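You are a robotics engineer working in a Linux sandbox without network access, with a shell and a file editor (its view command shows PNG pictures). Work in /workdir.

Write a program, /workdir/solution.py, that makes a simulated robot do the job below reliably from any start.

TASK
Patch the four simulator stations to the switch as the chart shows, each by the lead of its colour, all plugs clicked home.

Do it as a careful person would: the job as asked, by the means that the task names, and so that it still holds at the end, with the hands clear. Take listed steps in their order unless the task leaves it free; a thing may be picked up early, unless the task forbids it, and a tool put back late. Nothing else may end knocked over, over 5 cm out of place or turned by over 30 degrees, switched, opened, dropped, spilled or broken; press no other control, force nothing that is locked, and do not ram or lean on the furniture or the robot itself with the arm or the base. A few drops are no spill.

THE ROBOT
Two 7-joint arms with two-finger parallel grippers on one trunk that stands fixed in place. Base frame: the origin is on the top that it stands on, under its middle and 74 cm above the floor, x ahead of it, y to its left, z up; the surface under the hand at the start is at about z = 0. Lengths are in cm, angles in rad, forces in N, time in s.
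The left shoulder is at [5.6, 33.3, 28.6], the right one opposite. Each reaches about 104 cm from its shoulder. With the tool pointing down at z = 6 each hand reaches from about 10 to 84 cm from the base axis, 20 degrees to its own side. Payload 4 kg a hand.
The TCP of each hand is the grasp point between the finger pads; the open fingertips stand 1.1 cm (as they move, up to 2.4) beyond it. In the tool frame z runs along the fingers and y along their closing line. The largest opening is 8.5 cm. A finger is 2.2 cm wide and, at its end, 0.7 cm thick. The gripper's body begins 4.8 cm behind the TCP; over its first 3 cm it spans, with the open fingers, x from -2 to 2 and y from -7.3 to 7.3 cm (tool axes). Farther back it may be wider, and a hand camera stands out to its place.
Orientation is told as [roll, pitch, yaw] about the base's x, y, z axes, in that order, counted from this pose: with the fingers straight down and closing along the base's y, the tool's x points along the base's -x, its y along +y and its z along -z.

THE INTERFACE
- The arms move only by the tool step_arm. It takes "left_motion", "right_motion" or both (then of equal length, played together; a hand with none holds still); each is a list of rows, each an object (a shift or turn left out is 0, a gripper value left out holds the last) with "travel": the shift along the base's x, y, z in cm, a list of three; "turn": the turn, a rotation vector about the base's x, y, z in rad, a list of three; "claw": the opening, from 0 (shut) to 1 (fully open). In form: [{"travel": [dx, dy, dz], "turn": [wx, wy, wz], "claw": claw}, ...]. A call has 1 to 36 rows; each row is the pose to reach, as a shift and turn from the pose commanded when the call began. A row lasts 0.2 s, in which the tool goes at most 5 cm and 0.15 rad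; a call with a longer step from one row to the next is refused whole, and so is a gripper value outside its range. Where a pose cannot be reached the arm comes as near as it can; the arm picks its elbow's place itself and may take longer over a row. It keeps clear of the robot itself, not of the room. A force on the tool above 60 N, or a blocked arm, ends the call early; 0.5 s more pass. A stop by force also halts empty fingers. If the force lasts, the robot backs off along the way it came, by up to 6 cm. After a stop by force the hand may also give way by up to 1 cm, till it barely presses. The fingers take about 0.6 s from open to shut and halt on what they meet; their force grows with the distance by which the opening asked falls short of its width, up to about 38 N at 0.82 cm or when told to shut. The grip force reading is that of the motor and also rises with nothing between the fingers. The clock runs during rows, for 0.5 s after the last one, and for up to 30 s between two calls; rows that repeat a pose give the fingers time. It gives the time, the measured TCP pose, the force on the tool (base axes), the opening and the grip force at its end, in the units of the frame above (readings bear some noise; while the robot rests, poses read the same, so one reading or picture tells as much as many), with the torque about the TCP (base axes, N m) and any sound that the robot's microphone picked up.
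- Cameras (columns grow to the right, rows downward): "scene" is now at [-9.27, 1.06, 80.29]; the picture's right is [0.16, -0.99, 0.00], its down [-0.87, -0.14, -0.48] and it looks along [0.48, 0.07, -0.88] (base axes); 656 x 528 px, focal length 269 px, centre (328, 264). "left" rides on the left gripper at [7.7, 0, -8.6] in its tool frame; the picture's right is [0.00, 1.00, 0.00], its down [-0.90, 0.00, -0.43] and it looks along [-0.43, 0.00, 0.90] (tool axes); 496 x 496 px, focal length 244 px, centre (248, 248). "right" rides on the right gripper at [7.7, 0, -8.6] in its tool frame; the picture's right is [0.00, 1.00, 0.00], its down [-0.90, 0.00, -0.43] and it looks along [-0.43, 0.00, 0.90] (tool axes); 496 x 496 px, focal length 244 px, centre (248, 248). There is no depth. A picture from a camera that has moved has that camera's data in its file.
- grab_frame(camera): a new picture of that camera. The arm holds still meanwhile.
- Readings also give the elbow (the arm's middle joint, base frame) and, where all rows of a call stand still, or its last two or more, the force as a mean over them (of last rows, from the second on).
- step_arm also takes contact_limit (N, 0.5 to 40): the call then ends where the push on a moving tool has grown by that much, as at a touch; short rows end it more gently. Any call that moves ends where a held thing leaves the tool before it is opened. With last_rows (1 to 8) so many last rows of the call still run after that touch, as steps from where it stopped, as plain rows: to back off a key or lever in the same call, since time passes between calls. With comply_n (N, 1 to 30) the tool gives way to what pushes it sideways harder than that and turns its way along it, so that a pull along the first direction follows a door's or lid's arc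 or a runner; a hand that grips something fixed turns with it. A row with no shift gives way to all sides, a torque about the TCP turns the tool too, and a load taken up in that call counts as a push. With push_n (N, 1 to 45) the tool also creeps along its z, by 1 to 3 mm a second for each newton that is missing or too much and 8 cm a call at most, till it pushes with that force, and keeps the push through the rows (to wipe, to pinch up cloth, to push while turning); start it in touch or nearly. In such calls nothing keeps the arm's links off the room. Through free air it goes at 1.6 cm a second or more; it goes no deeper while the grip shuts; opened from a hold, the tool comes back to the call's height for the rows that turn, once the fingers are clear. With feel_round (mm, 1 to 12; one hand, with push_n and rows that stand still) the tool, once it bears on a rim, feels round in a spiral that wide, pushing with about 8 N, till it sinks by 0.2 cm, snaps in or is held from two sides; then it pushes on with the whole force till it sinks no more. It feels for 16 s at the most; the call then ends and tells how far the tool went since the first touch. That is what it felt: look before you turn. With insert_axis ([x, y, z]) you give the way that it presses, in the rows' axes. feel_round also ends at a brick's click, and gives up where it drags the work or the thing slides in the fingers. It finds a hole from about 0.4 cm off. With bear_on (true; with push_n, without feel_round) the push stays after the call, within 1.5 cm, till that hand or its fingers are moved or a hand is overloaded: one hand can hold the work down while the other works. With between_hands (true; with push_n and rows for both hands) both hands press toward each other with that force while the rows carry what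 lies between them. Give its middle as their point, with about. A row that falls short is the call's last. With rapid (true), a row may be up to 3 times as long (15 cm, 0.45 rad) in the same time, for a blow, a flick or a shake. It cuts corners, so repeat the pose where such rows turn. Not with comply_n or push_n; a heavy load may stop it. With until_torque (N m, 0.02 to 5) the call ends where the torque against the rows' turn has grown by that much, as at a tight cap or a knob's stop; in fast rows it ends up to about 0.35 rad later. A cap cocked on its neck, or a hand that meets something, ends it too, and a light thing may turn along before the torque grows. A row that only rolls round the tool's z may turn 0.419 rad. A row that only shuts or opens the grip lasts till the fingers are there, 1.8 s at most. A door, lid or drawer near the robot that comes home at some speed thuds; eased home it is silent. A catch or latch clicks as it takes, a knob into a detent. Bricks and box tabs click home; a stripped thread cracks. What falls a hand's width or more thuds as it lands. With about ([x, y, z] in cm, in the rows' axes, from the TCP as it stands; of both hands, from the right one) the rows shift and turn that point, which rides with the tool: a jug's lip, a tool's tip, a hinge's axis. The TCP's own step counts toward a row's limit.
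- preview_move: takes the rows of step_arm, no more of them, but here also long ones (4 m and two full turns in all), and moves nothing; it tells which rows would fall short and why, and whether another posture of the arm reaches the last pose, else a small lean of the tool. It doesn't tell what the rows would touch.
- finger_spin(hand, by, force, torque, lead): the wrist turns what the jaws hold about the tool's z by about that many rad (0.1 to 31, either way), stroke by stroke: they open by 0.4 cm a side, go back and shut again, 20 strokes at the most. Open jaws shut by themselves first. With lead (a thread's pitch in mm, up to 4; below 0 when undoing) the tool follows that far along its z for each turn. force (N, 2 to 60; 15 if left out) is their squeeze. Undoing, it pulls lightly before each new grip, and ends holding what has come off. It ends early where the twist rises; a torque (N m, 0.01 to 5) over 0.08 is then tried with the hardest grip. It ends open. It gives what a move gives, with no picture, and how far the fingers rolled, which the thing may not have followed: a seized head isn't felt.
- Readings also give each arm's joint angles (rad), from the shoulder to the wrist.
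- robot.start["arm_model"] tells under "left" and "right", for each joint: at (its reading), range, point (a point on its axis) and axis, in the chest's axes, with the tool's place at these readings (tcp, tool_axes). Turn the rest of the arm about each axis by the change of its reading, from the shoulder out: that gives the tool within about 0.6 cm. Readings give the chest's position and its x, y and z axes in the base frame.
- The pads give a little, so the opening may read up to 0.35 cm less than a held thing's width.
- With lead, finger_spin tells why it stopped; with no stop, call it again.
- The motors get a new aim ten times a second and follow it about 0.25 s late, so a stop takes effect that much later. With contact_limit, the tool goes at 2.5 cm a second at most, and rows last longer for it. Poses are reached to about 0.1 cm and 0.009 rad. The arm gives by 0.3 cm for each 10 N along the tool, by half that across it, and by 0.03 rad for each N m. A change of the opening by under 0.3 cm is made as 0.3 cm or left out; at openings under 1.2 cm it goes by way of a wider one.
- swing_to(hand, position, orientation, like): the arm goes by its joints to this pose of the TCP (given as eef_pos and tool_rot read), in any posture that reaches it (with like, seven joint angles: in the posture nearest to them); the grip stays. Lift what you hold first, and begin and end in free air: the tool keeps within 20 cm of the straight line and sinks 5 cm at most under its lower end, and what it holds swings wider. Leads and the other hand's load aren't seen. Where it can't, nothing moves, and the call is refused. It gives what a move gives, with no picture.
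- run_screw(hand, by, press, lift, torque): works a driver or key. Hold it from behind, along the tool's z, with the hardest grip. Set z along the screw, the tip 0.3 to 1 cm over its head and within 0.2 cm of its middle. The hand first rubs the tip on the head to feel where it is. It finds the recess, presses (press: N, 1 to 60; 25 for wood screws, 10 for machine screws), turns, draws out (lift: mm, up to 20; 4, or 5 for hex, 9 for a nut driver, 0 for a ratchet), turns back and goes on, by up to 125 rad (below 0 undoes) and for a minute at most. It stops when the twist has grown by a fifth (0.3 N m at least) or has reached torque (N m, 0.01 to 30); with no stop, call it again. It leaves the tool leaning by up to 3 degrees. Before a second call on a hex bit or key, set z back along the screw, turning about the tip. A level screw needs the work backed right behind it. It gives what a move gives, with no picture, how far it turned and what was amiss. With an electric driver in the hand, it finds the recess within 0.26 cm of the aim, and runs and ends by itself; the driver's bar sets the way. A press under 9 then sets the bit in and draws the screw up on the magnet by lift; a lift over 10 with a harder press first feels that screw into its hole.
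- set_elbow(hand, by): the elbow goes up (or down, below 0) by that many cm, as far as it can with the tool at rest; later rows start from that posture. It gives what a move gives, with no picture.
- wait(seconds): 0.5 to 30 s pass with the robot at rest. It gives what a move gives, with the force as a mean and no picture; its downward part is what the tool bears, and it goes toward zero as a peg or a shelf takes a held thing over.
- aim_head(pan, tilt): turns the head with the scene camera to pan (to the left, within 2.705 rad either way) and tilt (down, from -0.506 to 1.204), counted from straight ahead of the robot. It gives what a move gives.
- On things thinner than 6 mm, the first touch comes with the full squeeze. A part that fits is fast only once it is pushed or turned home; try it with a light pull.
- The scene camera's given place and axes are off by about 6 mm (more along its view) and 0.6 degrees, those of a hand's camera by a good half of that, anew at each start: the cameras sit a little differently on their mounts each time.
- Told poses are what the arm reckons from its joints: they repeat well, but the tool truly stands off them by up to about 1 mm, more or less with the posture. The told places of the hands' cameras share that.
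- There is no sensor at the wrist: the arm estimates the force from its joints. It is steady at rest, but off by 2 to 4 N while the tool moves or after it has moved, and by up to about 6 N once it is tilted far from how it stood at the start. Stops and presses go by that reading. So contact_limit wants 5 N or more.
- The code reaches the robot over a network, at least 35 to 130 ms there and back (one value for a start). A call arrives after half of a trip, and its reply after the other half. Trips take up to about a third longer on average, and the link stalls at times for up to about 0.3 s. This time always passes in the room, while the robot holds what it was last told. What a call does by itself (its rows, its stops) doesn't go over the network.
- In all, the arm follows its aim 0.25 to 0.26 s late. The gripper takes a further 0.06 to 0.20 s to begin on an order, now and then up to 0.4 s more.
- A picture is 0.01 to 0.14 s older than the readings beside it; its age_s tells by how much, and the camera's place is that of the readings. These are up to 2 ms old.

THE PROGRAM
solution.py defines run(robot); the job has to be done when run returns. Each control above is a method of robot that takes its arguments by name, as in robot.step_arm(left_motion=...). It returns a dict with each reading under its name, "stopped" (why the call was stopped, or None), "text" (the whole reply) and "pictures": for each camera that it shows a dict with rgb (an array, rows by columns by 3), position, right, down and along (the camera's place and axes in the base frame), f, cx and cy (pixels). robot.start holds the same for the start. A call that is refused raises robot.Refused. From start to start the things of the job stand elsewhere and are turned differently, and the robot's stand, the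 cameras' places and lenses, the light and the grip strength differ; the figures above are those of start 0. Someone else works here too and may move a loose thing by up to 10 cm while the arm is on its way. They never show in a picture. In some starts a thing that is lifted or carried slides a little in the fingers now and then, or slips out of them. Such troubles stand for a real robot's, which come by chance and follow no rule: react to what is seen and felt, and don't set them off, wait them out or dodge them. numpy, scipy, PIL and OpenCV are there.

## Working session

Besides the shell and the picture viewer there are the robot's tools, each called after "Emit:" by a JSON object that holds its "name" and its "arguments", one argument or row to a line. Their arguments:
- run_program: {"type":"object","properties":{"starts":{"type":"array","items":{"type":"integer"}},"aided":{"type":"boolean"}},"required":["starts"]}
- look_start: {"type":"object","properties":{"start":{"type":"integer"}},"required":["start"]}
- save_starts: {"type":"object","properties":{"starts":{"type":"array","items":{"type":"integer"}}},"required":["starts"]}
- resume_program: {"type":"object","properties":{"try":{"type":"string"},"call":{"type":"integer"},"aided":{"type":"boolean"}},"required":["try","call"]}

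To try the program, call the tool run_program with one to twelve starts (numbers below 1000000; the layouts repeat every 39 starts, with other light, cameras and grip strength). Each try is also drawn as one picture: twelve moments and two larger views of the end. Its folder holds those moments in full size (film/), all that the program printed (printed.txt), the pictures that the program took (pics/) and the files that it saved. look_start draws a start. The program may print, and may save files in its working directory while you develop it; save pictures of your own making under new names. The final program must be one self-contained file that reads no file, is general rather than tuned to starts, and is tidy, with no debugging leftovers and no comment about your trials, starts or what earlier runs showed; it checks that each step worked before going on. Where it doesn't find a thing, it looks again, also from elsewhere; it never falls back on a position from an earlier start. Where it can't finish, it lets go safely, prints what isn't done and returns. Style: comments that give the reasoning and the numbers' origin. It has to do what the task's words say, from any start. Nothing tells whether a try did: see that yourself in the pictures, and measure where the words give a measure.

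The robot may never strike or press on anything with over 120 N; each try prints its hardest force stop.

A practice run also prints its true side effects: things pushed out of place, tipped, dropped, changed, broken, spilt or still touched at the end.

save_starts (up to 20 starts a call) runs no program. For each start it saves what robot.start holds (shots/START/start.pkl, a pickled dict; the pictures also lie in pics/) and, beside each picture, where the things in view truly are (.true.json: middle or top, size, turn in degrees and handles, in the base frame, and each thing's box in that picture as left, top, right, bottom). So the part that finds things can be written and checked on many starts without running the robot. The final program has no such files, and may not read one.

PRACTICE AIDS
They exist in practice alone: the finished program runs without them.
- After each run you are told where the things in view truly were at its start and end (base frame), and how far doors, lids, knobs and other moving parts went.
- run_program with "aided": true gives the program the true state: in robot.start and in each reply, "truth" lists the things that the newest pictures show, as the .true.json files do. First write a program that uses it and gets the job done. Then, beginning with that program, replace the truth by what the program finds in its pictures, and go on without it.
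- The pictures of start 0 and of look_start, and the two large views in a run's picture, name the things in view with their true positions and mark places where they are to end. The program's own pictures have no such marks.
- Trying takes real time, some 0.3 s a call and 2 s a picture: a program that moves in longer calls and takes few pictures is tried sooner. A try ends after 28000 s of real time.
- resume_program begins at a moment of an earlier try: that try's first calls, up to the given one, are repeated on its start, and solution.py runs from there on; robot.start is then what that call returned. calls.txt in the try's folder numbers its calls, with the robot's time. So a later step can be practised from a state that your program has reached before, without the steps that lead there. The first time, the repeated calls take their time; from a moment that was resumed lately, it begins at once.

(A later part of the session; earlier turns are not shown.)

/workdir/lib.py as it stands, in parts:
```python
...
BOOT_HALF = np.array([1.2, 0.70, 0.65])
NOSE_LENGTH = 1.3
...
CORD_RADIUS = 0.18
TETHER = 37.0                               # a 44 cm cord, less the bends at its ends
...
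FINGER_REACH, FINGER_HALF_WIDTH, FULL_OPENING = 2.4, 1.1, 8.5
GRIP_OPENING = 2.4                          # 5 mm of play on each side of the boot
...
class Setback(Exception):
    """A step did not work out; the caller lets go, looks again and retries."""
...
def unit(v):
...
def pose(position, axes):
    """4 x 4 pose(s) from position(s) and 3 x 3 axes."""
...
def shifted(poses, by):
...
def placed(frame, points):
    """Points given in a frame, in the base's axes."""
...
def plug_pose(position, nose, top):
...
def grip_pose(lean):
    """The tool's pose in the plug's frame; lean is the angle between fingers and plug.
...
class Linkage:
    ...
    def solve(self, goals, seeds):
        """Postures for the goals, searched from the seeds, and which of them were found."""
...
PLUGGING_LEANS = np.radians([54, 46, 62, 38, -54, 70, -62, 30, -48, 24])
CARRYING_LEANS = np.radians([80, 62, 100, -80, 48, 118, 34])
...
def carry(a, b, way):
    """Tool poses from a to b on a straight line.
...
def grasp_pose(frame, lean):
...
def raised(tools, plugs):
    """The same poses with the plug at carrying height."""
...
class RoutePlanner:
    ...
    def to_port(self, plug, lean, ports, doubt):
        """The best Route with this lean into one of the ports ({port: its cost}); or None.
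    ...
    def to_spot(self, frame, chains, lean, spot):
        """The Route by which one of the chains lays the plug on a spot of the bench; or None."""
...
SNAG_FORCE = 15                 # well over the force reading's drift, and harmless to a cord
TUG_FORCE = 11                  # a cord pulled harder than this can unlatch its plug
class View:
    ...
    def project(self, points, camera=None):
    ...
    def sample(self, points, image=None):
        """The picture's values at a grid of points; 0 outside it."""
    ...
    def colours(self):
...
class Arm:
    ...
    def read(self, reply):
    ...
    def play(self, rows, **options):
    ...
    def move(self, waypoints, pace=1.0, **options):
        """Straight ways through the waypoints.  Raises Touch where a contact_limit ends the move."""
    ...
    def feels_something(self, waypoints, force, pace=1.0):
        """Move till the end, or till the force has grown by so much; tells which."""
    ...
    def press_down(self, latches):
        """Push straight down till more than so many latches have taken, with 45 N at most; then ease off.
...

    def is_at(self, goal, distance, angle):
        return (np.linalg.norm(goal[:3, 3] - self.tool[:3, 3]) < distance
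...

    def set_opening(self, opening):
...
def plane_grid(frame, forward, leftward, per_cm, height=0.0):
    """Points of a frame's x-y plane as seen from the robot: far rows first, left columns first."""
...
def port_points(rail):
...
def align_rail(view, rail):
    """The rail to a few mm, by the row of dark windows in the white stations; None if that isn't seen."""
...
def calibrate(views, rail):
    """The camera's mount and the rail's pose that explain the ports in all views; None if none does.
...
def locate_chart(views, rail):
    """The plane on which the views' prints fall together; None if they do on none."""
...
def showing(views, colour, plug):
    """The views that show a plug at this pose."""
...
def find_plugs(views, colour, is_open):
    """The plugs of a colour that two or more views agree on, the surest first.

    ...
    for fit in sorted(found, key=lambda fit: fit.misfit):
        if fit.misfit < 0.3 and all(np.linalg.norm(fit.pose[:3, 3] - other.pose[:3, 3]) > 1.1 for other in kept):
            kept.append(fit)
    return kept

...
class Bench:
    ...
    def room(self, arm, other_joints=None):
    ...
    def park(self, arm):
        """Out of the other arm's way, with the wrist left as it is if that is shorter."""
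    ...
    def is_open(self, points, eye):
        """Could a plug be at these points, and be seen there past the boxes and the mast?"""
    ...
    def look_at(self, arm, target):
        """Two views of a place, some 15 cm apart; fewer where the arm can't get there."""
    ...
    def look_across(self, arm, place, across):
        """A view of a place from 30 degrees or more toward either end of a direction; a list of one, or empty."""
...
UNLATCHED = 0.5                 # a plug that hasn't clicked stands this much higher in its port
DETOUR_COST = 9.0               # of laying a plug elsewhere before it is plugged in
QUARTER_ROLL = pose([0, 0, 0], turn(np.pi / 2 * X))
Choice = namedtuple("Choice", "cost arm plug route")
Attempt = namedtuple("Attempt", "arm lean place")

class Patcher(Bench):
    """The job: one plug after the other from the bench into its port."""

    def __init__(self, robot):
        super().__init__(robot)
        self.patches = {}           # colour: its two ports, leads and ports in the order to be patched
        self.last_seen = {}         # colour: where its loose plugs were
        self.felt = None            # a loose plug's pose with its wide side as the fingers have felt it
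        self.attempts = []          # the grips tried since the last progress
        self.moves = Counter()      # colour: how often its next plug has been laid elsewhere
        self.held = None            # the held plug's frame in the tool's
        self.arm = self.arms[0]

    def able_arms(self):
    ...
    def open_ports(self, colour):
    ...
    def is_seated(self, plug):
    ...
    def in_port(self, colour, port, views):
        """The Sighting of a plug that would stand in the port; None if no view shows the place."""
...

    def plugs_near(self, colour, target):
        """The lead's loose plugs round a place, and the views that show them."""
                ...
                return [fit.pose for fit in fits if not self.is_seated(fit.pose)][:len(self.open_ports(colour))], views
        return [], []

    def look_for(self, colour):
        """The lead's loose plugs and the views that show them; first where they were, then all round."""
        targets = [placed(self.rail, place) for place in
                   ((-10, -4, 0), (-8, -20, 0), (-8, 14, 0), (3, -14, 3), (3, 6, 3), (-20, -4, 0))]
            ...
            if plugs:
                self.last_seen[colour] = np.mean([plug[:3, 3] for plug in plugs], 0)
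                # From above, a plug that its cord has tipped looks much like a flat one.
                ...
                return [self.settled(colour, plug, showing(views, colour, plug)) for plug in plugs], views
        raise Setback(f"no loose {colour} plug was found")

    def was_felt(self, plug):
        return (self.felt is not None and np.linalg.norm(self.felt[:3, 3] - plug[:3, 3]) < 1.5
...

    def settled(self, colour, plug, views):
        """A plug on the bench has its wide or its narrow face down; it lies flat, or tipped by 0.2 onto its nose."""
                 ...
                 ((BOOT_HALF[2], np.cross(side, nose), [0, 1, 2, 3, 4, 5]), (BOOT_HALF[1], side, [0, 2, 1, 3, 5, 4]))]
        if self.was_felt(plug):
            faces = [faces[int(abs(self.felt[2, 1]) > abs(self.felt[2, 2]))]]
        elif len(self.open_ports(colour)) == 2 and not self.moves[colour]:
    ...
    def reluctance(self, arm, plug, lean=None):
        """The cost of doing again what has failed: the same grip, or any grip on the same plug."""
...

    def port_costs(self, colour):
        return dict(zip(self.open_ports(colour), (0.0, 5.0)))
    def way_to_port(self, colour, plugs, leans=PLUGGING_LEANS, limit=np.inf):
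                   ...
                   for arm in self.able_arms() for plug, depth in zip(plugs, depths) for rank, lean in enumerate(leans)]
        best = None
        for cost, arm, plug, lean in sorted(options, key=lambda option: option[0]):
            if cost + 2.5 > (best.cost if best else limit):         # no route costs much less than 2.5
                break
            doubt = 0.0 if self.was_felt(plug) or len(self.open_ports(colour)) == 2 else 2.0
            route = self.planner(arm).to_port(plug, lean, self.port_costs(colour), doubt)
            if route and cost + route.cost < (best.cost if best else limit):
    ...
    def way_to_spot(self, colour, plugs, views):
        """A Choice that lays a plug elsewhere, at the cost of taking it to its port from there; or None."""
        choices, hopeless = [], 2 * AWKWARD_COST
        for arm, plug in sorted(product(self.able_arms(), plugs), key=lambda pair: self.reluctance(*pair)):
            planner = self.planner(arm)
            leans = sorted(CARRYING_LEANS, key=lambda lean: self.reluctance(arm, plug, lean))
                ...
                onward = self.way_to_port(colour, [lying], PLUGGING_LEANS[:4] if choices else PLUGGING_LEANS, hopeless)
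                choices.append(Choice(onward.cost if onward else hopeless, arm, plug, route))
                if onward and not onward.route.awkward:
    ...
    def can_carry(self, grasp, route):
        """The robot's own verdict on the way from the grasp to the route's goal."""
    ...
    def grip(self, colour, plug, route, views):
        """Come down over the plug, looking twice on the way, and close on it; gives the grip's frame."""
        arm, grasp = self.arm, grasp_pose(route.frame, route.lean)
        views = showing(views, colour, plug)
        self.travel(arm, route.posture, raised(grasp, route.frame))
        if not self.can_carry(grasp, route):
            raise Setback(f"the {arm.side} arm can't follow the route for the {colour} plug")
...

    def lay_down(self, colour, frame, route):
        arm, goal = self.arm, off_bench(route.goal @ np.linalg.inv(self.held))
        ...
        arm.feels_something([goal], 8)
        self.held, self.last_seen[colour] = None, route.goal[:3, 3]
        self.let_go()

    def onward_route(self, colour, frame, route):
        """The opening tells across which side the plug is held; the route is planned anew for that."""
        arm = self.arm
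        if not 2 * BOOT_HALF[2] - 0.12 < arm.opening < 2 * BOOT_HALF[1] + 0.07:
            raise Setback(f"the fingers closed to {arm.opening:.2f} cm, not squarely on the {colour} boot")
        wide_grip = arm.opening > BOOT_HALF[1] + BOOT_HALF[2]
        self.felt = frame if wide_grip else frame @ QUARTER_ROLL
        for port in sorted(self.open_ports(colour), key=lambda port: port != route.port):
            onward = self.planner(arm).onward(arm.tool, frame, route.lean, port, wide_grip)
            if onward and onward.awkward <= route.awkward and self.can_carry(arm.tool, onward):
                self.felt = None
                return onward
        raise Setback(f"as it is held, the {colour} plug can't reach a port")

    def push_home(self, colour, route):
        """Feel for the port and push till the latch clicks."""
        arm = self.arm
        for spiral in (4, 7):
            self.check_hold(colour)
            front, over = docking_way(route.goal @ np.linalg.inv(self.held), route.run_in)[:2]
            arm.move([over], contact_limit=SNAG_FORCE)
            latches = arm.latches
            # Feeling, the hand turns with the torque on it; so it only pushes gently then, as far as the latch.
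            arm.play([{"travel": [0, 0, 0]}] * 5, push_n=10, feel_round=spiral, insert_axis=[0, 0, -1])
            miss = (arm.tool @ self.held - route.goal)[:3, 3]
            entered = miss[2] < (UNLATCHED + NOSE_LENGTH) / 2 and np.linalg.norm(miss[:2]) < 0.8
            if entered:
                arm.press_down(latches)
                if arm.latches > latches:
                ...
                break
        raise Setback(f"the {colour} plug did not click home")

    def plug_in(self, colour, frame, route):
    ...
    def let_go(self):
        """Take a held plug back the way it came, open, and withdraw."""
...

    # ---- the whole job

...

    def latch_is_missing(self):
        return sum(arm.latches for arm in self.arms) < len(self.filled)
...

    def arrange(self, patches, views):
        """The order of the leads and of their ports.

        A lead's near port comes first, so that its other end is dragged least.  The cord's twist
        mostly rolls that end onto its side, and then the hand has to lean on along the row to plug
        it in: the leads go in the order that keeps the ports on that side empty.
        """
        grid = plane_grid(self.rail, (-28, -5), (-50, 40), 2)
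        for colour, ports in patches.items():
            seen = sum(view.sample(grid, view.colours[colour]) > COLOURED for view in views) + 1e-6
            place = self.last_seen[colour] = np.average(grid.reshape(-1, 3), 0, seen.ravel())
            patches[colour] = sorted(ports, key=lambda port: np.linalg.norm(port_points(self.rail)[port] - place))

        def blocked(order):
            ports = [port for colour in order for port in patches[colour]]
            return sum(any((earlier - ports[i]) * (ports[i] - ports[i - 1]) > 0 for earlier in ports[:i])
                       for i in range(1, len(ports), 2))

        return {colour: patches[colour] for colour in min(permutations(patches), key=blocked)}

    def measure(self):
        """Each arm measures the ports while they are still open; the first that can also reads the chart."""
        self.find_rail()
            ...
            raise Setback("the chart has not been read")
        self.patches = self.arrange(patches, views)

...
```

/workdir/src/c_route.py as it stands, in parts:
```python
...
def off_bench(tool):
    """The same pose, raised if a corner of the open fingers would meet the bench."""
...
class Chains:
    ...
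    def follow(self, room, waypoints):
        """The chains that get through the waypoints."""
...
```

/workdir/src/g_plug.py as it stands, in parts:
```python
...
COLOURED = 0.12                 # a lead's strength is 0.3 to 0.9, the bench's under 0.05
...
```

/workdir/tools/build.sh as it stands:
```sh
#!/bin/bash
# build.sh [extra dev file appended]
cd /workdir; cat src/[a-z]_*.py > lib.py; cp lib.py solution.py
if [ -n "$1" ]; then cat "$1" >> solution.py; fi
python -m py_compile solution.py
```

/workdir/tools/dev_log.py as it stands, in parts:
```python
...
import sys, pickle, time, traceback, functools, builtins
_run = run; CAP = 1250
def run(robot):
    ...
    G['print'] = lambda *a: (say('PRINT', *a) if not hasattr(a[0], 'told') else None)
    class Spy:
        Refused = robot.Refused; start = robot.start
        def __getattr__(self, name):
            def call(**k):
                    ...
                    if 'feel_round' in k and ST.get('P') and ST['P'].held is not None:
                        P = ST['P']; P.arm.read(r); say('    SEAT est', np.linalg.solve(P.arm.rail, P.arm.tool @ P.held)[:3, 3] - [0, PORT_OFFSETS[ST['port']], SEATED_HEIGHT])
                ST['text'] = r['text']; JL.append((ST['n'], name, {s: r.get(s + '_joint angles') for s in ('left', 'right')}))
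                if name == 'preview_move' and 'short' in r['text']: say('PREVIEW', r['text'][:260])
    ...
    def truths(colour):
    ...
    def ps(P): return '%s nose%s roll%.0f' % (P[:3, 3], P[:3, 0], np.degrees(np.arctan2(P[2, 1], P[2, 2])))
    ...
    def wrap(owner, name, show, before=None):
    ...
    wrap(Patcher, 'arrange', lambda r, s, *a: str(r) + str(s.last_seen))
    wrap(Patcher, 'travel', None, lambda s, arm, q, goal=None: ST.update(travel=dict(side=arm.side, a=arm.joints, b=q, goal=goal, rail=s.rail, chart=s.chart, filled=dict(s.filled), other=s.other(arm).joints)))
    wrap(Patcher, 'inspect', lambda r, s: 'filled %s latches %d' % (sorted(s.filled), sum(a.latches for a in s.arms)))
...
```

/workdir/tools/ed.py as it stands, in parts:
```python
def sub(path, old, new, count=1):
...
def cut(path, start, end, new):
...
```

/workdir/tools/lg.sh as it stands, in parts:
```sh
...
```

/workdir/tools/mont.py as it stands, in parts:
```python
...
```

View /workdir/v/a.png

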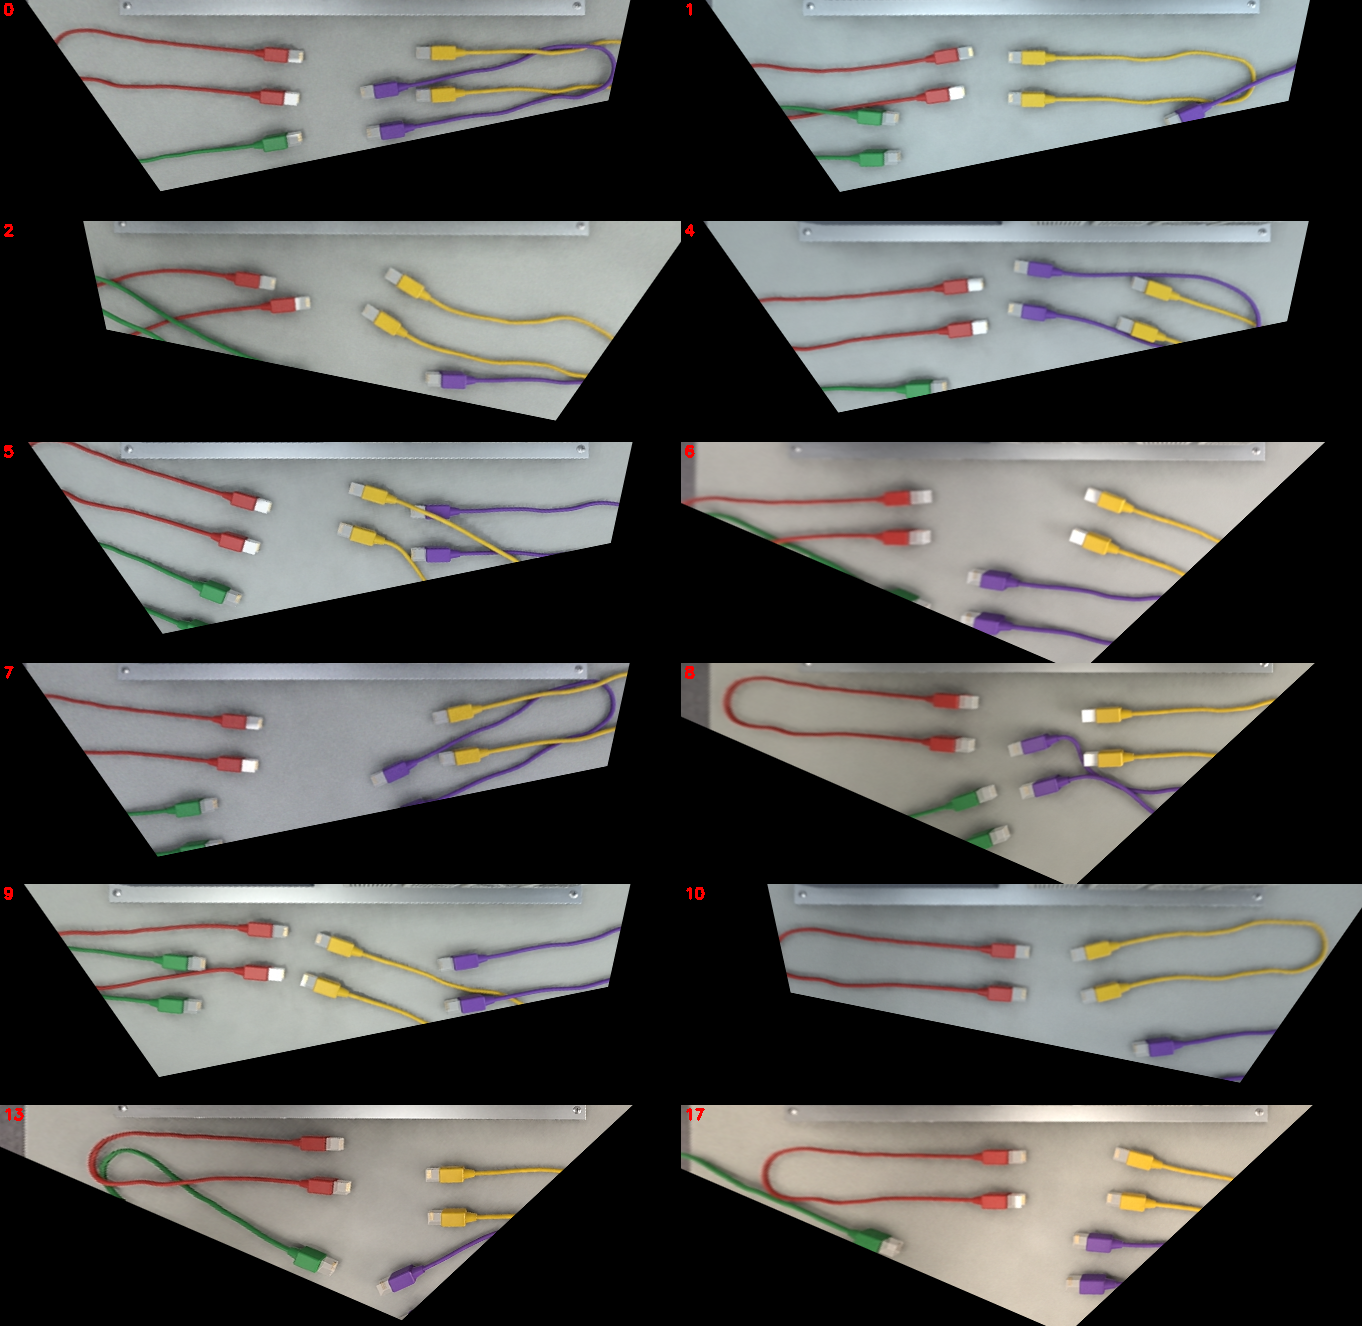

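```bash
cd /workdir; tools/lg.sh 024_start8 . 230 | awk '$1>200 && $1<226'; for r in runs/02[0-4]_start*; do grep -h "left the tool" $r/log.txt | grep -v SETBACK | grep -o "w[0-9.]*'" ; done | sort | uniq -c | tr '\n' ' '; grep -h "not squarely" runs/02[0-4]_start*/log.txt | grep SETBACK | grep -o "closed to [0-9.]*" | sort | uniq -c | tr '\n' ' '
```

```text
 203.3 #97 v26 look_again [36.84 18.5 0.66] nose[-0.06 -1. 0.01] roll1 mis 0.12/0.05
 206.7 #99 v26 grip w 1.44 tip[-0.02 0. 0.69] lean62.0 (1.1s)
 206.7 #100 v26 onward_route port 5 seat[-1. -0.] run 4.0 way[-1.4 0. ]
 211.1 #101 v26 step_arm {'contact_limit': 15} 5 (right hand): the held thing left the tool ['heard: thud'] ['F[-0.4 -0.5 -0.7] at[35.93 19.76 11.63] w0.00']
 211.1 #101 v26 SETBACK in plug_in : the right arm was 5 (right hand): the held thing left the tool mis 0.12/0.05
 218.3 #104 v26 withdraw to [27.82 19.77 14.84]
      1 w0.00'       1 closed to 1.48       1 closed to 1.49       2 closed to 1.51       1 closed to 1.80 grep: runs/020_start17/log.txt: No such file or directory
grep: runs/021_start17/log.txt: No such file or directory
```

```bash
cd /workdir/tools; cat t31.py; cat ed.py; nproc
```

```text
# offline smoke test of arrange / planner on logged views
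from vw import *
import lib
from lib import *
from test_plan import setup
s=int(sys.argv[1]); st,rail,L,plugs=setup(s)
class R: start=st; Refused=Exception
st['text']=''
P=Patcher(R()); P.rail=rail; P.chart=chart_face(rail,8.5,0)
for a in P.arms: a.rail=rail
V=views(f'018_start{s}')[:6]
P.patches=P.arrange({'yellow':(0,6),'purple':(1,8),'red':(2,5),'green':(4,7)},V); print(P.patches,P.last_seen)
import time
for c in P.patches:
    t=time.time(); ps=[p for k,p in plugs if k==c]; C=P.way_to_port(c,ps); 
    print(c,C and (C.arm.side,round(C.cost,1),C.route.port,np.degrees(C.route.lean),C.route.goal[:2,2].round(),C.route.awkward),time.time()-t)
    for p in P.patches[c]: P.filled[p]=c
def sub(path, old, new, count=1):
    s=open(path).read(); assert old in s, (path, old[:60]); open(path,'w').write(s.replace(old,new,count))
def cut(path, start, end, new):
    s=open(path).read(); i=s.index(start); j=s.index(end,i) if end else len(s); open(path,'w').write(s[:i]+new+s[j:])
2
```

```bash
cd /workdir; cat >> src/g_plug.py <<'E'


def lying_on(views, grid):
    """{(upper, lower): votes} for leads that cross on a fine grid of the bench; the lower one is seen cut in two."""
    votes = Counter()
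    for view in views:
        pieces, near = {}, {}
        for colour, strength in view.colours.items():
            labels = ndimage.label(view.sample(grid, strength) > COLOURED, np.ones((3, 3)))[0]
            pieces[colour] = labels * (np.bincount(labels.ravel())[labels] > 40)        # specks are mixed colours
            near[colour] = ndimage.maximum_filter(pieces[colour] > 0, 13)
        for pair in combinations(pieces, 2):
            crossings, count = ndimage.label(near[pair[0]] & near[pair[1]])
            for crossing in range(1, count + 1):
                first, second = (len(set(pieces[colour][crossings == crossing]) - {0}) for colour in pair)
                if min(first, second) > 0 and first != second:
                    votes[pair if first < second else pair[::-1]] += 1
    return votes
E
tools/build.sh; cd tools; cat > t34.py <<'E'
from vw import *
import re,time
for s in (0,1,2,4,5,6,7,8,9,10,13,17):
    V=views(f'024_start{s}'); L=open(f'/workdir/runs/024_start{s}/log.txt').read()
    RX=float(re.search(r'survey \w+ \[\s*([\d.]+)',L).group(1)); n=int(re.search(r'v(\d+) look_for',L).group(1))
    rail=pose([RX,float(re.search(r'survey \w+ \[\s*[\d.]+\s+([\d.]+)',L).group(1)),0],np.eye(3))
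    g=plane_grid(rail,(-30,-4),(-50,45),10,0.3); t=time.time()
    print(s,n,dict(lying_on(V[:n],g)),round(time.time()-t,1))
E
python t34.py
```

```text
0 11 {('purple', 'yellow'): 1, ('yellow', 'purple'): 1} 1.1
1 11 {('purple', 'yellow'): 3, ('green', 'red'): 1} 0.9
2 14 {('green', 'red'): 8, ('red', 'green'): 1, ('yellow', 'purple'): 1} 1.2
4 11 {('purple', 'yellow'): 3, ('yellow', 'purple'): 2} 0.9
5 11 {('yellow', 'purple'): 5} 1.1
6 11 {('red', 'green'): 4, ('green', 'red'): 2} 0.8
7 17 {('yellow', 'purple'): 4} 1.4
8 11 {} 0.9
9 11 {('purple', 'yellow'): 3, ('red', 'green'): 2} 0.9
10 14 {} 1.2
13 11 {('purple', 'yellow'): 2, ('yellow', 'purple'): 4, ('red', 'green'): 12} 0.8
17 11 {('green', 'red'): 2} 0.9
```

```bash
cd /workdir; cp -r src old/src_024; cat > /tmp/e1.py <<'E'
from ed import *
J='src/i_job.py'; D='src/d_arm.py'; G='src/g_plug.py'; H='src/h_bench.py'
sub(D,'''    def is_at(self, goal''','''    def wiggle(self):
        """How much of a sideways wiggle the tool follows: nearly all of it, unless what it holds stands in a hole."""
        side, relief, ends = self.tool[:3, 1], np.clip(self.force[2] / 20, 0, 0.5) * Z, []
        for travel in (relief + side / 2, -side, side / 2):
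            self.play([{"travel": list(travel)}] * 2)
            ends.append(self.tool[:3, 3])
        return (ends[0] - ends[1]) @ side

    def is_at(self, goal''')
sub(G,'''        if fit.misfit < 0.3 and all(np.linalg.norm(fit.pose[:3, 3] - other.pose[:3, 3]) > 1.1 for other in kept):
            kept.append(fit)''','''        place = fit.pose[:3, 3]
        if (fit.misfit < 0.3 and sum(is_open(place[None], view.camera[:3, 3])[0] for view in views) > 1
                and all(np.linalg.norm(place - other.pose[:3, 3]) > 1.1 for other in kept)):
            kept.append(fit)''')
open(G,'a').write('''

def cord_points(views, colour, grid, is_open):
    """The points of a grid at which three views or more show a lead's colour, and none that sees them shows none."""
    def near(view, mask, points):
        return view.sample(points, cv2.dilate(np.uint8(mask), np.ones((4, 4), np.uint8))) > 0

    points = grid[sum(np.uint8(near(view, view.colours[colour] > COLOURED, grid)) for view in views) > 2][:30000]
    if not len(points):
        return points
    hits, missed = 0, False
    for view in views:
        sees = (view.sample(points[None], view.unhidden)[0] > 0) & is_open(points, view.camera[:3, 3])
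        hits = hits + (sees & near(view, view.colours[colour] > COLOURED, points[None])[0])
        missed = missed | (sees & ~near(view, np.max(list(view.colours.values()), 0) > COLOURED, points[None])[0])
    return points[(hits > 2) & ~missed]


def cord_pieces(points):
    """(middle, direction) of the places where the points form a thin line."""
    pieces = []
    for point in points:
        if all(np.linalg.norm(point - middle) > 1.2 for middle, _ in pieces):
            around = points[np.linalg.norm(points - point, axis=1) < 1.8]
            middle = around.mean(0)
            _, spreads, axes = np.linalg.svd((around - middle) / np.sqrt(len(around)), full_matrices=False)
            if len(around) > 8 and spreads[0] > 0.8 and spreads[1] < 0.4:       # a line of that length spreads by 1.0
                pieces.append((middle, axes[0]))
    return pieces
''')

sub(J,'''        self.held = None            # the held plug's frame in the tool's
''','''        self.held = None            # the held plug's frame in the tool's
        self.handed_over = False    # the last step only passed the work to the other arm
''')
sub(J,"# colour: its two ports, leads and ports in the order to be patched","# colour: its two ports; the leads in the order to be patched")
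sub(J,"        self.attempts = []          # the grips tried since the last progress","        self.attempts = []          # the grips tried since a plug last went home or its cord was pulled")
cut(J,"    def plugs_near(self","    def look_for(self",'''    def views_round(self, target):
        """Two views of a place, by the arm at work if it can get there; or none."""
        for arm in self.able_arms():
            views = self.look_at(arm, target)
            if len(views) > 1:
                self.arm = arm
                return views
        return []

    def loose_plugs(self, colour, views):
        fits = [self.in_port(colour, port, views) for port in self.open_ports(colour)]
        fits = [fit for fit in fits if fit and fit.unfilled < 0.15] + find_plugs(views, colour, self.is_open)
        return [fit.pose for fit in fits if not self.is_seated(fit.pose)][:len(self.open_ports(colour))]

''')
cut(J,"        targets = [placed(self.rail, place) for place in","                self.last_seen[colour] = np.mean",'''        places = ((-10, -4, 0), (-8, -20, 0), (-8, 14, 0), (3, -14, 3), (3, 6, 3), (-20, -4, 0))
        for target in [self.last_seen[colour], *placed(self.rail, places)]:
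            views = self.views_round(target)
            plugs = self.loose_plugs(colour, views)
            if plugs:
''')
sub(J,'''        raise Setback(f"no loose {colour} plug was found")
''','''        return [], []
''')
cut(J,"    def was_felt(self","    def settled",'''    def was_felt(self, colour, plug):
        """A released plug springs a few cm at most; but its twin lies as near as 4 cm."""
        reach = 1.5 if len(self.open_ports(colour)) == 2 else 6.0
        return colour in self.felt and np.linalg.norm(self.felt[colour][:3, 3] - plug[:3, 3]) < reach

''')
sub(J,"        self.felt = None            # a loose plug's pose with its wide side as the fingers have felt it","        self.felt = {}              # colour: a loose plug's pose, with its wide side as the fingers have felt it")
sub(J,'''        if self.was_felt(plug):
            faces = [faces[int(abs(self.felt[2, 1]) > abs(self.felt[2, 2]))]]''','''        if self.was_felt(colour, plug):
            faces = [faces[int(abs(self.felt[colour][2, 1]) > abs(self.felt[colour][2, 2]))]]''')
cut(J,"    def port_costs(self","        best = None\n",'''    def hindrance(self, plug, plugs):
        """A plug close before the boxes has to go first, or its own cord would drag it against them."""
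        depth, *depths = [(self.rail[:3, 3] - each[:3, 3]) @ self.rail[:3, 0] for each in [plug, *plugs]]
        return 12.0 * (min(depths) < min(depth, 9.5))

    def port_costs(self, colour):
        """{open port: what speaks against it}.

        A lead's near port should come first, so that its other end is dragged least.  The cord's
        twist mostly rolls that end onto its side, and then the hand has to lean along the row to
        plug it in: so the last port should not lie between filled ones.
        """
        ports = sorted(self.open_ports(colour),
                       key=lambda port: np.linalg.norm(port_points(self.rail)[port] - self.last_seen[colour]))
        return {port: 4.0 * rank + 10.0 * lies_between(last, [*self.filled, port])
                for rank, (port, last) in enumerate(zip(ports, ports[::-1]))}

    def way_to_port(self, colour, plugs, leans=PLUGGING_LEANS, limit=np.inf):
        """The best Choice that takes one of the plugs into a port; or None."""
        options = [(2.5 * (arm is not self.arm) + self.hindrance(plug, plugs) + 0.3 * rank + self.reluctance(arm, plug, lean),
                    arm, plug, lean) for arm in self.able_arms() for plug in plugs for rank, lean in enumerate(leans)]
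        ports = self.port_costs(colour)
        ports = {port: cost - min(ports.values()) for port, cost in ports.items()}
''')
sub(J,"doubt = 0.0 if self.was_felt(plug) or len(self.open_ports(colour)) == 2 else 2.0","doubt = 0.0 if self.was_felt(colour, plug) or len(ports) == 2 else 2.0")
sub(J,"to_port(plug, lean, self.port_costs(colour), doubt)","to_port(plug, lean, ports, doubt)")
sub(J,"key=lambda pair: self.reluctance(*pair)):","\n                                key=lambda pair: self.reluctance(*pair) + self.hindrance(pair[1], plugs)):")
sub(J,"product(self.able_arms(), plugs), \n","product(self.able_arms(), plugs),\n")
sub(J,"choices.append(Choice(onward.cost if onward else hopeless, arm, plug, route))","choices.append(Choice((onward.cost if onward else hopeless) + self.hindrance(plug, plugs), arm, plug, route))")
sub(J,'''        views = showing(views, colour, plug)
        self.travel(''','''        views = showing(views, colour, plug)
        self.park(self.other(arm))
        self.travel(''')
sub(J,'''        self.held, self.last_seen[colour] = None, route.goal[:3, 3]
''','''        self.note_width(colour, route.goal)
        self.held, self.last_seen[colour] = None, route.goal[:3, 3]
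''')
sub(J,'''    def lay_down(self''','''    def note_width(self, colour, frame):
        """The opening tells across which side the plug is held: True for the wide one."""
        wide_grip = self.arm.opening > BOOT_HALF[1] + BOOT_HALF[2]
        self.felt[colour] = frame if wide_grip else frame @ QUARTER_ROLL
        return wide_grip

    def lay_down(self''')
cut(J,"    def onward_route(self","    def push_home",'''    def onward_route(self, colour, frame, route):
        """The route is planned anew for the plug as it is held."""
        arm = self.arm
        if arm.opening > SQUARE_GRIP:       # the bench may keep a plug from turning flat between the fingers
            arm.move([shifted(arm.tool, Z)], contact_limit=SNAG_FORCE)
            frame = arm.tool @ self.held
        if not 2 * BOOT_HALF[2] - 0.12 < arm.opening < SQUARE_GRIP:
            raise Setback(f"the fingers closed to {arm.opening:.2f} cm, not squarely on the {colour} boot")
        wide_grip, costs = self.note_width(colour, frame), self.port_costs(colour)
        for port in [route.port] + [port for port in costs if port != route.port and costs[port] < 10]:
            onward = self.planner(arm).onward(arm.tool, frame, route.lean, port, wide_grip)
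            if onward and onward.awkward <= route.awkward and self.can_carry(arm.tool, onward):
                del self.felt[colour]
                return onward
        raise Setback(f"as it is held, the {colour} plug can't reach a port")

    def push_from_behind(self, route, latches):
        """For a plug that stands in its port but slides in the fingers: they close on its cord and bear on the boot."""
        arm, self.held = self.arm, None
        arm.set_opening(GRIP_OPENING)
        tool = route.goal @ grip_pose(route.lean)
        corner = placed(tool, [np.sign(route.lean) * FINGER_HALF_WIDTH, 0, FINGER_REACH])
        arm.move([shifted(arm.tool, 1.5 * Z)], contact_limit=SNAG_FORCE)
        arm.move([shifted(tool, route.goal[:3, 3] + (BOOT_HALF[0] + UNLATCHED + 0.4) * Z - corner)], contact_limit=SNAG_FORCE)
        arm.set_opening(0.0)
        arm.press_down(latches)

''')
cut(J,"            miss = (arm.tool @ self.held - route.goal)","        raise Setback(f\"the {colour} plug did not click",'''            sunk = (arm.tool @ self.held - route.goal)[2, 3] < NOSE_LENGTH - 0.15
            if sunk:
                arm.press_down(latches)
            if arm.latches <= latches and arm.wiggle() < 0.6:
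                self.push_from_behind(route, latches)
            if arm.latches > latches:
                return
            if self.held is None:
                break
            arm.move([shifted(arm.tool, (over[2, 3] - arm.tool[2, 3]) * Z), front], contact_limit=SNAG_FORCE)
            if sunk:                # the plug has turned or slid in the fingers, so it has to be gripped anew
                break
''')
sub(J,"DETOUR_COST = 9.0 ","SQUARE_GRIP = 2 * BOOT_HALF[1] + 0.07                   # a wider opening has the boot by its edges\nDETOUR_COST = 9.0 ")
sub(J,'''class Patcher(Bench):''','''def lies_between(port, others):
    return min(others, default=port) < port < max(others, default=port)


class Patcher(Bench):''')
cut(J,"    # ---- the whole job","    def latch_is_missing",'''    # ---- freeing a plug that the fingers can't get at

    def way_for_cord(self, colour, views):
        """(arm, Route) that takes a clear piece of the cord, near its loose end, well away from the boxes; or None."""
        end = self.last_seen[colour]
        grid = np.stack(np.mgrid[-16:16:0.35, -24:24:0.35, 0.2:18:0.35], -1) + end * [1, 1, 0]
        points = {name: cord_points(views, name, grid.reshape(len(grid), -1, 3), self.is_open) for name in self.patches}
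        pieces = cord_pieces(points.pop(colour))
        others = np.vstack([*points.values(), port_points(self.rail)])
        anchors = port_points(self.rail)[[port for port in self.patches[colour] if port in self.filled]]
        pieces = [(middle, along) for middle, along in pieces
                  if abs(along[2]) < 0.6 and (np.linalg.norm(anchors - middle, axis=1) > 8).all()]

        def cost(middle):
            crowding = np.linalg.norm(others[:, None] - (middle + np.arange(5)[:, None] * Z), axis=2).min()
            tried = sum(np.linalg.norm(middle - place) < 3 for place in self.pulled_at)
            return np.linalg.norm(middle - end) + 15 * (crowding < 2.2) + 15 * tried

        for middle, along in sorted(pieces, key=lambda piece: cost(piece[0])):
            slack = TETHER - np.linalg.norm(middle - end)
            places = [placed(self.rail, [-depth, ((middle - self.rail[:3, 3]) @ self.rail[:3, 1]) * share, BOOT_HALF[2]])
                      for depth in (20, 15) for share in (0.8, 0.4)]
            places = [place for place in places if place[0] > 12 and np.linalg.norm(place - middle) > 6
                      and (np.linalg.norm(anchors - place, axis=1) < slack).all()]
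            top = unit(Z - along[2] * along)
            for arm, nose, lean in product(self.able_arms() if places else (), (along, -along), CARRYING_LEANS[:3]):
                planner = self.planner(arm)
                lift = planner.lift(plug_pose(middle - 0.7 * top, nose, top), lean)         # deep between the pads
                for place in places if lift else ():
                    route = planner.to_spot(*lift, lean, plug_pose(place, unit(nose * [1, 1, 0]), Z))
                    if route:
                        return arm, route
        return None

    def pull_cord(self, colour):
        """Drag the lead's loose end into the open by its cord."""
        end, self.attempts = self.last_seen[colour], []
        views = [view for aside in (-6, 6) for view in self.views_round(end + aside * Y + 3 * Z)]
        views += self.look_across(self.arm, end + 3 * Z - 2 * X, X)
        arm, route = self.way_for_cord(colour, views) or (None, None)
        if route is None:
            raise Setback(f"neither arm can take the {colour} plug or its cord")
        self.arm, grasp, goal = arm, grasp_pose(route.frame, route.lean), grasp_pose(route.goal, route.lean)
        above = raised(grasp, route.frame)
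        self.pulled_at.append(route.frame[:3, 3])
        self.park(self.other(arm))
        self.travel(arm, route.posture, above)
        arm.feels_something([grasp], 10)
        arm.set_opening(0.0)
        if arm.opening < CORD_RADIUS:
            raise Setback(f"the fingers missed the {colour} cord")
        arm.feels_something([above] + carry(above, raised(goal, route.goal), route.way) + [goal], TUG_FORCE)
        self.last_seen[colour] = (arm.tool[:3, 3] + end) / 2 * [1, 1, 0]
        self.let_go()

    # ---- the whole job

    def choose(self, colour, plugs, views):
        """The best Choice: straight to a port, or by way of another spot; or None."""
        choice = self.way_to_port(colour, plugs)
        detour = DETOUR_COST * (1 + 0.5 * self.moves[colour])
        if choice is None or choice.cost > detour + 5:
            other = self.way_to_spot(colour, plugs, views)
            if other and (choice is None or other.cost + detour < choice.cost):
                return other
        return choice

    def advance(self, colour):
        """One step nearer: a plug goes into a port, or to a better place, or the other arm takes over."""
        plugs, views = self.look_for(colour)
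        hopeful = [plug for plug in plugs
                   if sum(np.linalg.norm(attempt.place - plug[:3, 3]) < 3 for attempt in self.attempts) < 4]
        choice = self.choose(colour, plugs, views) if hopeful else None
        if choice is None:
            self.pull_cord(colour)
            return
        _, arm, plug, route = choice
        # The arm that grips should have seen the plug itself, as its own errors then cancel; it gets one chance.
        self.handed_over, self.arm = arm is not self.arm and not self.handed_over, arm
        if self.handed_over:
            return
        self.attempts.append(Attempt(arm, route.lean, plug[:3, 3]))
        frame = self.grip(colour, plug, route, views)
        if route.port is None:
            self.lay_down(colour, frame, route)
            self.moves[colour] += 1
        else:
            self.plug_in(colour, frame, route)
            self.attempts, self.moves[colour] = [], 0

''')
sub(J,"        self.moves = Counter() ","        self.pulled_at = []         # where cords have been taken hold of\n        self.moves = Counter() ")
cut(J,"    def arrange(self","    def measure(self",'''    def arrange(self, patches, views):
        """The order of the leads.

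        A lead that lies on another goes before it, or it would be dragged along.  Each lead
        should keep one port outside the filled ones (see port_costs).  For the rest, the leads
        nearest the boxes go first, before other leads' arches hang over them.
        """
        grid = plane_grid(self.rail, (-30, -4), (-50, 45), 10, CORD_RADIUS)
        for colour in patches:
            seen = sum(view.sample(grid, view.colours[colour]) > COLOURED for view in views) + 1e-6
            self.last_seen[colour] = np.average(grid.reshape(-1, 3), 0, seen.ravel())
        on_top = lying_on(views, grid)

        def cost(order):
            buried = sum(on_top[later, earlier] > on_top[earlier, later] + 1 for earlier, later in combinations(order, 2))
            enclosed = sum(all(lies_between(port, [other for earlier in order[:i] for other in patches[earlier]])
                               for port in patches[colour]) for i, colour in enumerate(order))
            return buried, enclosed, sum(i * self.last_seen[colour][0] for i, colour in enumerate(order))

        return {colour: patches[colour] for colour in min(permutations(patches), key=cost)}

''')
sub(J,'''        self.patches = self.arrange(patches, views)''','''        for y in (-20, 18):
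            views += self.views_round(placed(self.rail, [-11, y, 0]))
        self.patches = self.arrange(patches, views)''')
L='tools/dev_log.py'
sub(L,"CAP = 1250","CAP = 1700")
sub(L,"SEATED_HEIGHT])\n                ST['text']","SEATED_HEIGHT], 'wiggle %.2f' % P.arm.wiggle()); r = call2(r)\n                ST['text']")
sub(L,"    class Spy:","    def call2(r):\n        a = ST['P'].arm; return dict(a.play([{'travel': [0, 0, 0]}]), stopped=r['stopped'], text='')\n    class Spy:")
sub(L,"    wrap(Patcher, 'travel', None","    wrap(Arm, 'wiggle', lambda r, a: '%.2f' % r if sys._getframe(2).f_code.co_name != 'call' else None); wrap(Patcher, 'push_from_behind', lambda r, *a: 'done'); wrap(G, 'lying_on', lambda r, *a: str(dict(r)))\n    wrap(Patcher, 'way_for_cord', lambda r, *a: 'none' if not r else '%s %s lean %.0f to %s' % (r[0].side, ps(r[1].frame), np.degrees(r[1].lean), r[1].goal[:3, 3])); wrap(Patcher, 'pull_cord', lambda r, s, c: 'pulled T%s' % truths(c))\n    wrap(Patcher, 'travel', None")
E
PYTHONPATH=tools python /tmp/e1.py && tools/build.sh tools/dev_log.py && python -m pyflakes lib.py; cat tools/build.sh; grep -n "heard" -B1 -A3 tools/dev_log.py | head -20
```

```text
#!/bin/bash
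# build.sh [extra dev file appended]
cd /workdir; cat src/[a-z]_*.py > lib.py; cp lib.py solution.py
if [ -n "$1" ]; then cat "$1" >> solution.py; fi
python -m py_compile solution.py
23-                if r.get('truth') and r.get('pictures'): ST['truth'] = r['truth']
24:                heard = [l for l in r['text'].split('\n') if 'heard' in l or 'first touch' in l]
25:                if r.get('stopped') or heard:
26-                    sides = [s for s in ('left', 'right') if s + '_motion' in k]
27:                    say('   ', name, {a: b for a, b in k.items() if 'motion' not in a and a not in ('position','orientation','like')}, r.get('stopped'), heard, ['F%s at%s w%.2f' % (np.array(r[s + '_force']), np.array(r[s + '_eef_pos']), r[s + '_gripper_width']) for s in sides])
28-                    if 'feel_round' in k and ST.get('P') and ST['P'].held is not None:
29-                        P = ST['P']; P.arm.read(r); say('    SEAT est', np.linalg.solve(P.arm.rail, P.arm.tool @ P.held)[:3, 3] - [0, PORT_OFFSETS[ST['port']], SEATED_HEIGHT], 'wiggle %.2f' % P.arm.wiggle()); r = call2(r)
30-                ST['text'] = r['text']; JL.append((ST['n'], name, {s: r.get(s + '_joint angles') for s in ('left', 'right')}))
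python3.13: No module named pyflakes
```

```bash
cd /workdir/tools; cat > state.py <<'E'
# rebuild a Patcher's knowledge from a run's views and log
from vw import *
import re
def state(run, upto):
    s=int(run.split('start')[1]); V=views(run); L=open(f'/workdir/runs/{run}/log.txt').read()
    st=pickle.load(open(f'/workdir/shots/{s%39}/start.pkl','rb')); st['text']=''
    out=dict(mount={},rail={})
    for m in re.finditer(r'v(\d+) survey (\w+) \[\s*([\d.]+)\s+([\d.]+)',L):
        n=int(m.group(1)); vs=V[n-3:n]; side=m.group(2)
        out['mount'][side]=np.linalg.solve(vs[0].told,vs[0].camera) if False else None
        rail0=pose([float(m.group(3)),float(m.group(4)),0],np.eye(3))
        for v in vs: v.camera=v.told
        mount,rail=calibrate(vs,align_rail(vs[0],rail0)); out['mount'][side]=mount; out['rail'][side]=rail
    n=int(re.search(r'v(\d+) study_chart',L).group(1)); side=V[n-1].side
    out['chart']=locate_chart([v for v in V[:n] if v.side==side],out['rail'][side])
    out['filled']={int(m.group(3)):m.group(2) for m in re.finditer(r'#(\d+) v\d+ push_home DONE (\w+) (\d)',L) if int(m.group(1))<=upto}
    return st,V,out
APPLY='''
def restore(robot, S):
    P=Patcher(robot); P.chart=np.array(S['chart']); P.filled=dict(S['filled'])
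    for a in P.arms: a.mount=np.array(S['mount'][a.side]); P.rail=a.rail=np.array(S['rail'][a.side])
    P.arms[0].latches=len(P.filled)
    P.patches={'red':(2,5),'yellow':(0,6),'green':(4,7),'purple':(1,8)}
    P.last_seen={c:placed(P.rail,[-12,8 if c in('red','green') else -10,0]) for c in P.patches}
    return P
'''
exec(APPLY)
def lit(x): return {k:lit(v) for k,v in x.items()} if isinstance(x,dict) else (np.round(x,6).tolist() if isinstance(x,np.ndarray) else x)
if __name__=='__main__':
    # state.py RUN CALL 'python body using P' -> tools/x_resume.py (append after dev_log)
    st,V,S=state(sys.argv[1],int(sys.argv[2]))
    open('/workdir/tools/x_resume.py','w').write(APPLY+'STATE=%r\n'%lit(S)+'def _run(robot):\n    P=restore(robot,STATE)\n'+''.join('    '+l+'\n' for l in sys.argv[3].split('\n')))
E
cat > t35.py <<'E'
from state import *
import time
run,idx,colour,end=sys.argv[1],eval(sys.argv[2]),sys.argv[3],eval(sys.argv[4])
st,V,S=state(run,int(sys.argv[5]))
class R: start=st; Refused=Exception
P=restore(R(),S); P.last_seen[colour]=np.array(end,float); vs=[V[i-1] for i in idx]
t=time.time()
grid = np.stack(np.mgrid[-16:16:0.35, -24:24:0.35, 0.2:18:0.35], -1) + np.array(end) * [1, 1, 0]
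pts=cord_points(vs,colour,grid.reshape(len(grid),-1,3),P.is_open); print(len(pts),time.time()-t)
pcs=cord_pieces(pts); print(len(pcs),time.time()-t)
r=P.way_for_cord(colour,vs); print(r and (r[0].side,r[1].frame[:3,3],r[1].frame[:3,0],np.degrees(r[1].lean),r[1].goal[:3,3]),time.time()-t)
ims=[]
for v in vs:
    im=bgr(v)
    for m,a in pcs:
        p,q=np.int_(v.project(np.array([m-.4*a,m+.4*a]))); cv2.line(im,tuple(p),tuple(q),(255,255,0),1)
    if r: cv2.circle(im,tuple(np.int_(v.project(r[1].frame[:3,3]))),6,(255,0,255),2)
    ims.append(im)
mont(ims,3,'/workdir/v/a.png')
E
python t35.py 024_start8 '[27,28,29]' red '(39,16,0.7)' 112
```

```text
3033 0.3122735023498535
11 0.6709580421447754
('right', array([54.04, 14.98,  7.96]), array([-0.05,  1.  ,  0.04]), np.float64(80.0), array([26.7 , 15.11,  0.65])) 1.591160774230957
```

View /workdir/v/a.png

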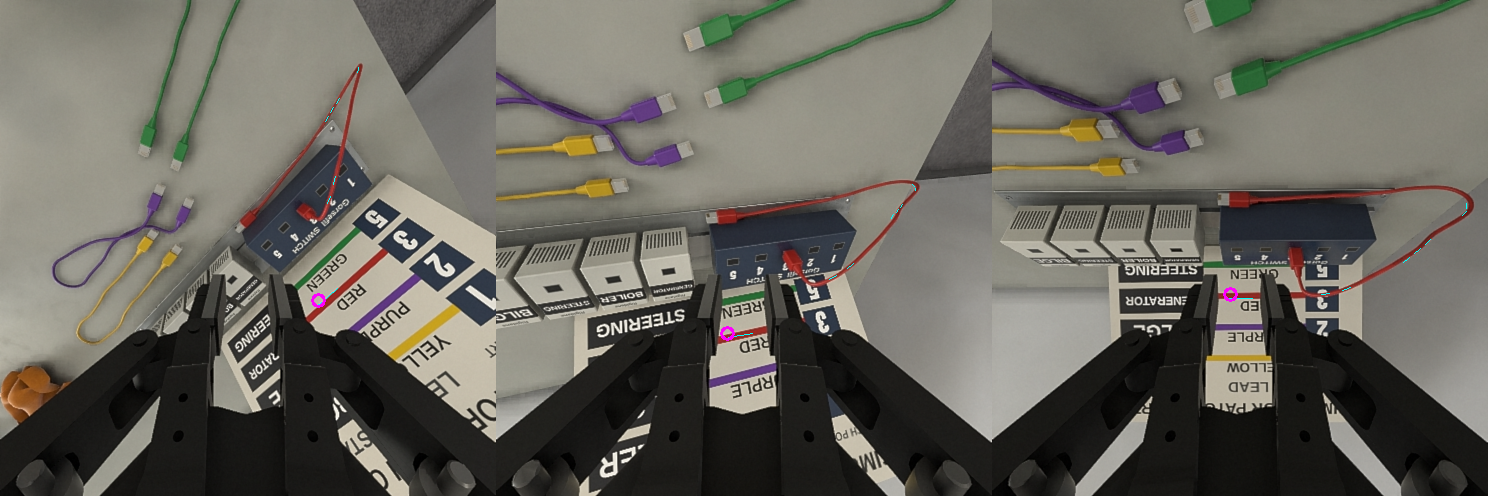

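```bash
cd /workdir; cat > /tmp/e2.py <<'E'
from ed import *
J='src/i_job.py'; C='src/c_route.py'
cut(J,"    def way_for_cord(self","    # ---- the whole job",'''    def cord_holds(self, colour, views):
        """Frames like a plug's for taking hold of a lead's cord; the best are near its loose end and clear of other cords."""
        end, ports = self.last_seen[colour], port_points(self.rail)
        grid = np.stack(np.mgrid[-16:10:0.35, -26:26:0.35, 0.2:18:0.35], -1) + end * [1, 1, 0]
        points = {name: cord_points(views, name, grid.reshape(len(grid), -1, 3), self.is_open) for name in self.patches}
        pieces = cord_pieces(points.pop(colour))
        others, holds = np.vstack([*points.values(), ports]), []
        for middle, along in pieces:
            # The chart's coloured bars also look like cords.
            if abs(along[2]) < 0.6 and (middle - self.chart[:3, 3]) @ self.chart[:3, 2] > 5:
                top = unit(Z - along[2] * along)
                crowded = np.linalg.norm(others[:, None] - middle - np.arange(5)[:, None] * Z, axis=2).min() < 2.2
                tried = sum(np.linalg.norm(middle - place) < 3 for place in self.pulled_at)
                cost = np.linalg.norm(middle - end) + 2 * middle[2] + 15 * (crowded + tried)
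                holds += [(cost, plug_pose(middle - 0.7 * top, nose, top)) for nose in (along, -along)]    # deep between the pads
        return [hold for _, hold in sorted(holds, key=lambda item: item[0])]

    def pull_cord(self, colour):
        """Draw the lead's loose end into the open: its cord runs through the fingers as they slide toward the robot."""
        end, self.attempts = self.last_seen[colour], []
        views = [view for aside in (-7, 7) for view in self.views_round(end + aside * Y + 3 * Z)]
        views += self.look_across(self.arm, end + 3 * Z - 2 * X, X)
        for hold, arm, lean in product(self.cord_holds(colour, views), self.able_arms(), CARRYING_LEANS[:3]):
            pull = self.planner(arm).pull(hold, lean)
            if pull:
                break
        else:
            raise Setback(f"neither arm can take the {colour} plug or its cord")
        self.arm, (posture, grasp, (above, *to_bench, far)) = arm, pull
        self.pulled_at.append(hold[:3, 3])
        self.park(self.other(arm))
        self.travel(arm, posture, above)
        arm.feels_something([grasp], 10)
        arm.set_opening(0.0)
        if arm.opening < CORD_RADIUS:
            raise Setback(f"the fingers missed the {colour} cord")
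        arm.feels_something([above, *to_bench], TUG_FORCE)
        arm.set_opening(1.0)
        arm.feels_something([far], TUG_FORCE)
        self.last_seen[colour] = (arm.tool[:3, 3] + 2 * end) / 3 * [1, 1, 0]
        self.let_go()

''')
open(C,'a').write('''
    def pull(self, hold, lean):
        """(posture, grasp, way) to take a cord to the bench before the boxes and on toward the robot; or None."""
        frame, chains = self.lift(hold, lean) or (None, None)
        depth, aside = (self.room.rail[:3, 3] - hold[:3, 3])[:2]
        for far in (26, 21, 16) if chains else ():
            grasp = grasp_pose(frame, lean)
            above, out = raised(grasp, frame), min(depth - 9, 0) * X
            low = [off_bench(shifted(grasp, shift - grasp[2, 3] * Z)) for shift in (out, [depth - far, 0.3 * aside, 0])]
            way = [above, shifted(above, out), *low]
            done = chains.follow(self.room, way) if far > depth + 6 else ()
            if len(done):
                return done.first[done.cost.argmin()], grasp, way
        return None
''')
L='tools/dev_log.py'
sub(L,"wrap(Patcher, 'way_for_cord', lambda r, *a: 'none' if not r else '%s %s lean %.0f to %s' % (r[0].side, ps(r[1].frame), np.degrees(r[1].lean), r[1].goal[:3, 3]))","wrap(Patcher, 'cord_holds', lambda r, *a: '%d' % len(r)); wrap(RoutePlanner, 'pull', lambda r, s, h, l: r and '%s lean %.0f to %s' % (ps(h), np.degrees(l), r[2][-1][:3, 3]))")
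sub('tools/t35.py',"r=P.way_for_cord(colour,vs); print(r and (r[0].side,r[1].frame[:3,3],r[1].frame[:3,0],np.degrees(r[1].lean),r[1].goal[:3,3]),time.time()-t)","r=next(((a.side,h,l,p) for h,a,l in product(P.cord_holds(colour,vs),P.able_arms(),CARRYING_LEANS[:3]) for p in [P.planner(a).pull(h,l)] if p),None); print(r and (r[0],r[1][:3,3],r[1][:3,0],r[2],[w[:3,3] for w in r[3][2]]),time.time()-t)")
sub('tools/t35.py',"r[1].frame[:3,3])))","r[1][:3,3])))")
E
PYTHONPATH=tools python /tmp/e2.py && tools/build.sh tools/dev_log.py; cd tools; python t35.py 024_start8 '[27,28,29]' red '(39,16,0.7)' 112; python state.py 024_start8 112 "P.last_seen['red']=np.array([39,16,.7])
for i in range(4):
    try: P.advance('red')
    except Setback as e: print(e); P.let_go()
    if not P.open_ports('red'): break"; cd ..; cat lib.py tools/dev_log.py tools/x_resume.py > solution.py; python -m py_compile solution.py
```

```text
3033 0.2568702697753906
11 0.6297111511230469
('left', array([34.2 , 31.64,  9.15]), array([ 0.02,  0.8 , -0.6 ]), np.float64(1.7453292519943295), [array([34.25, 33.31, 14.69]), array([32.74, 33.31, 14.69]), array([32.74, 33.31,  2.57]), array([25.74, 28.61,  2.57])]) 1.5978724956512451
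```

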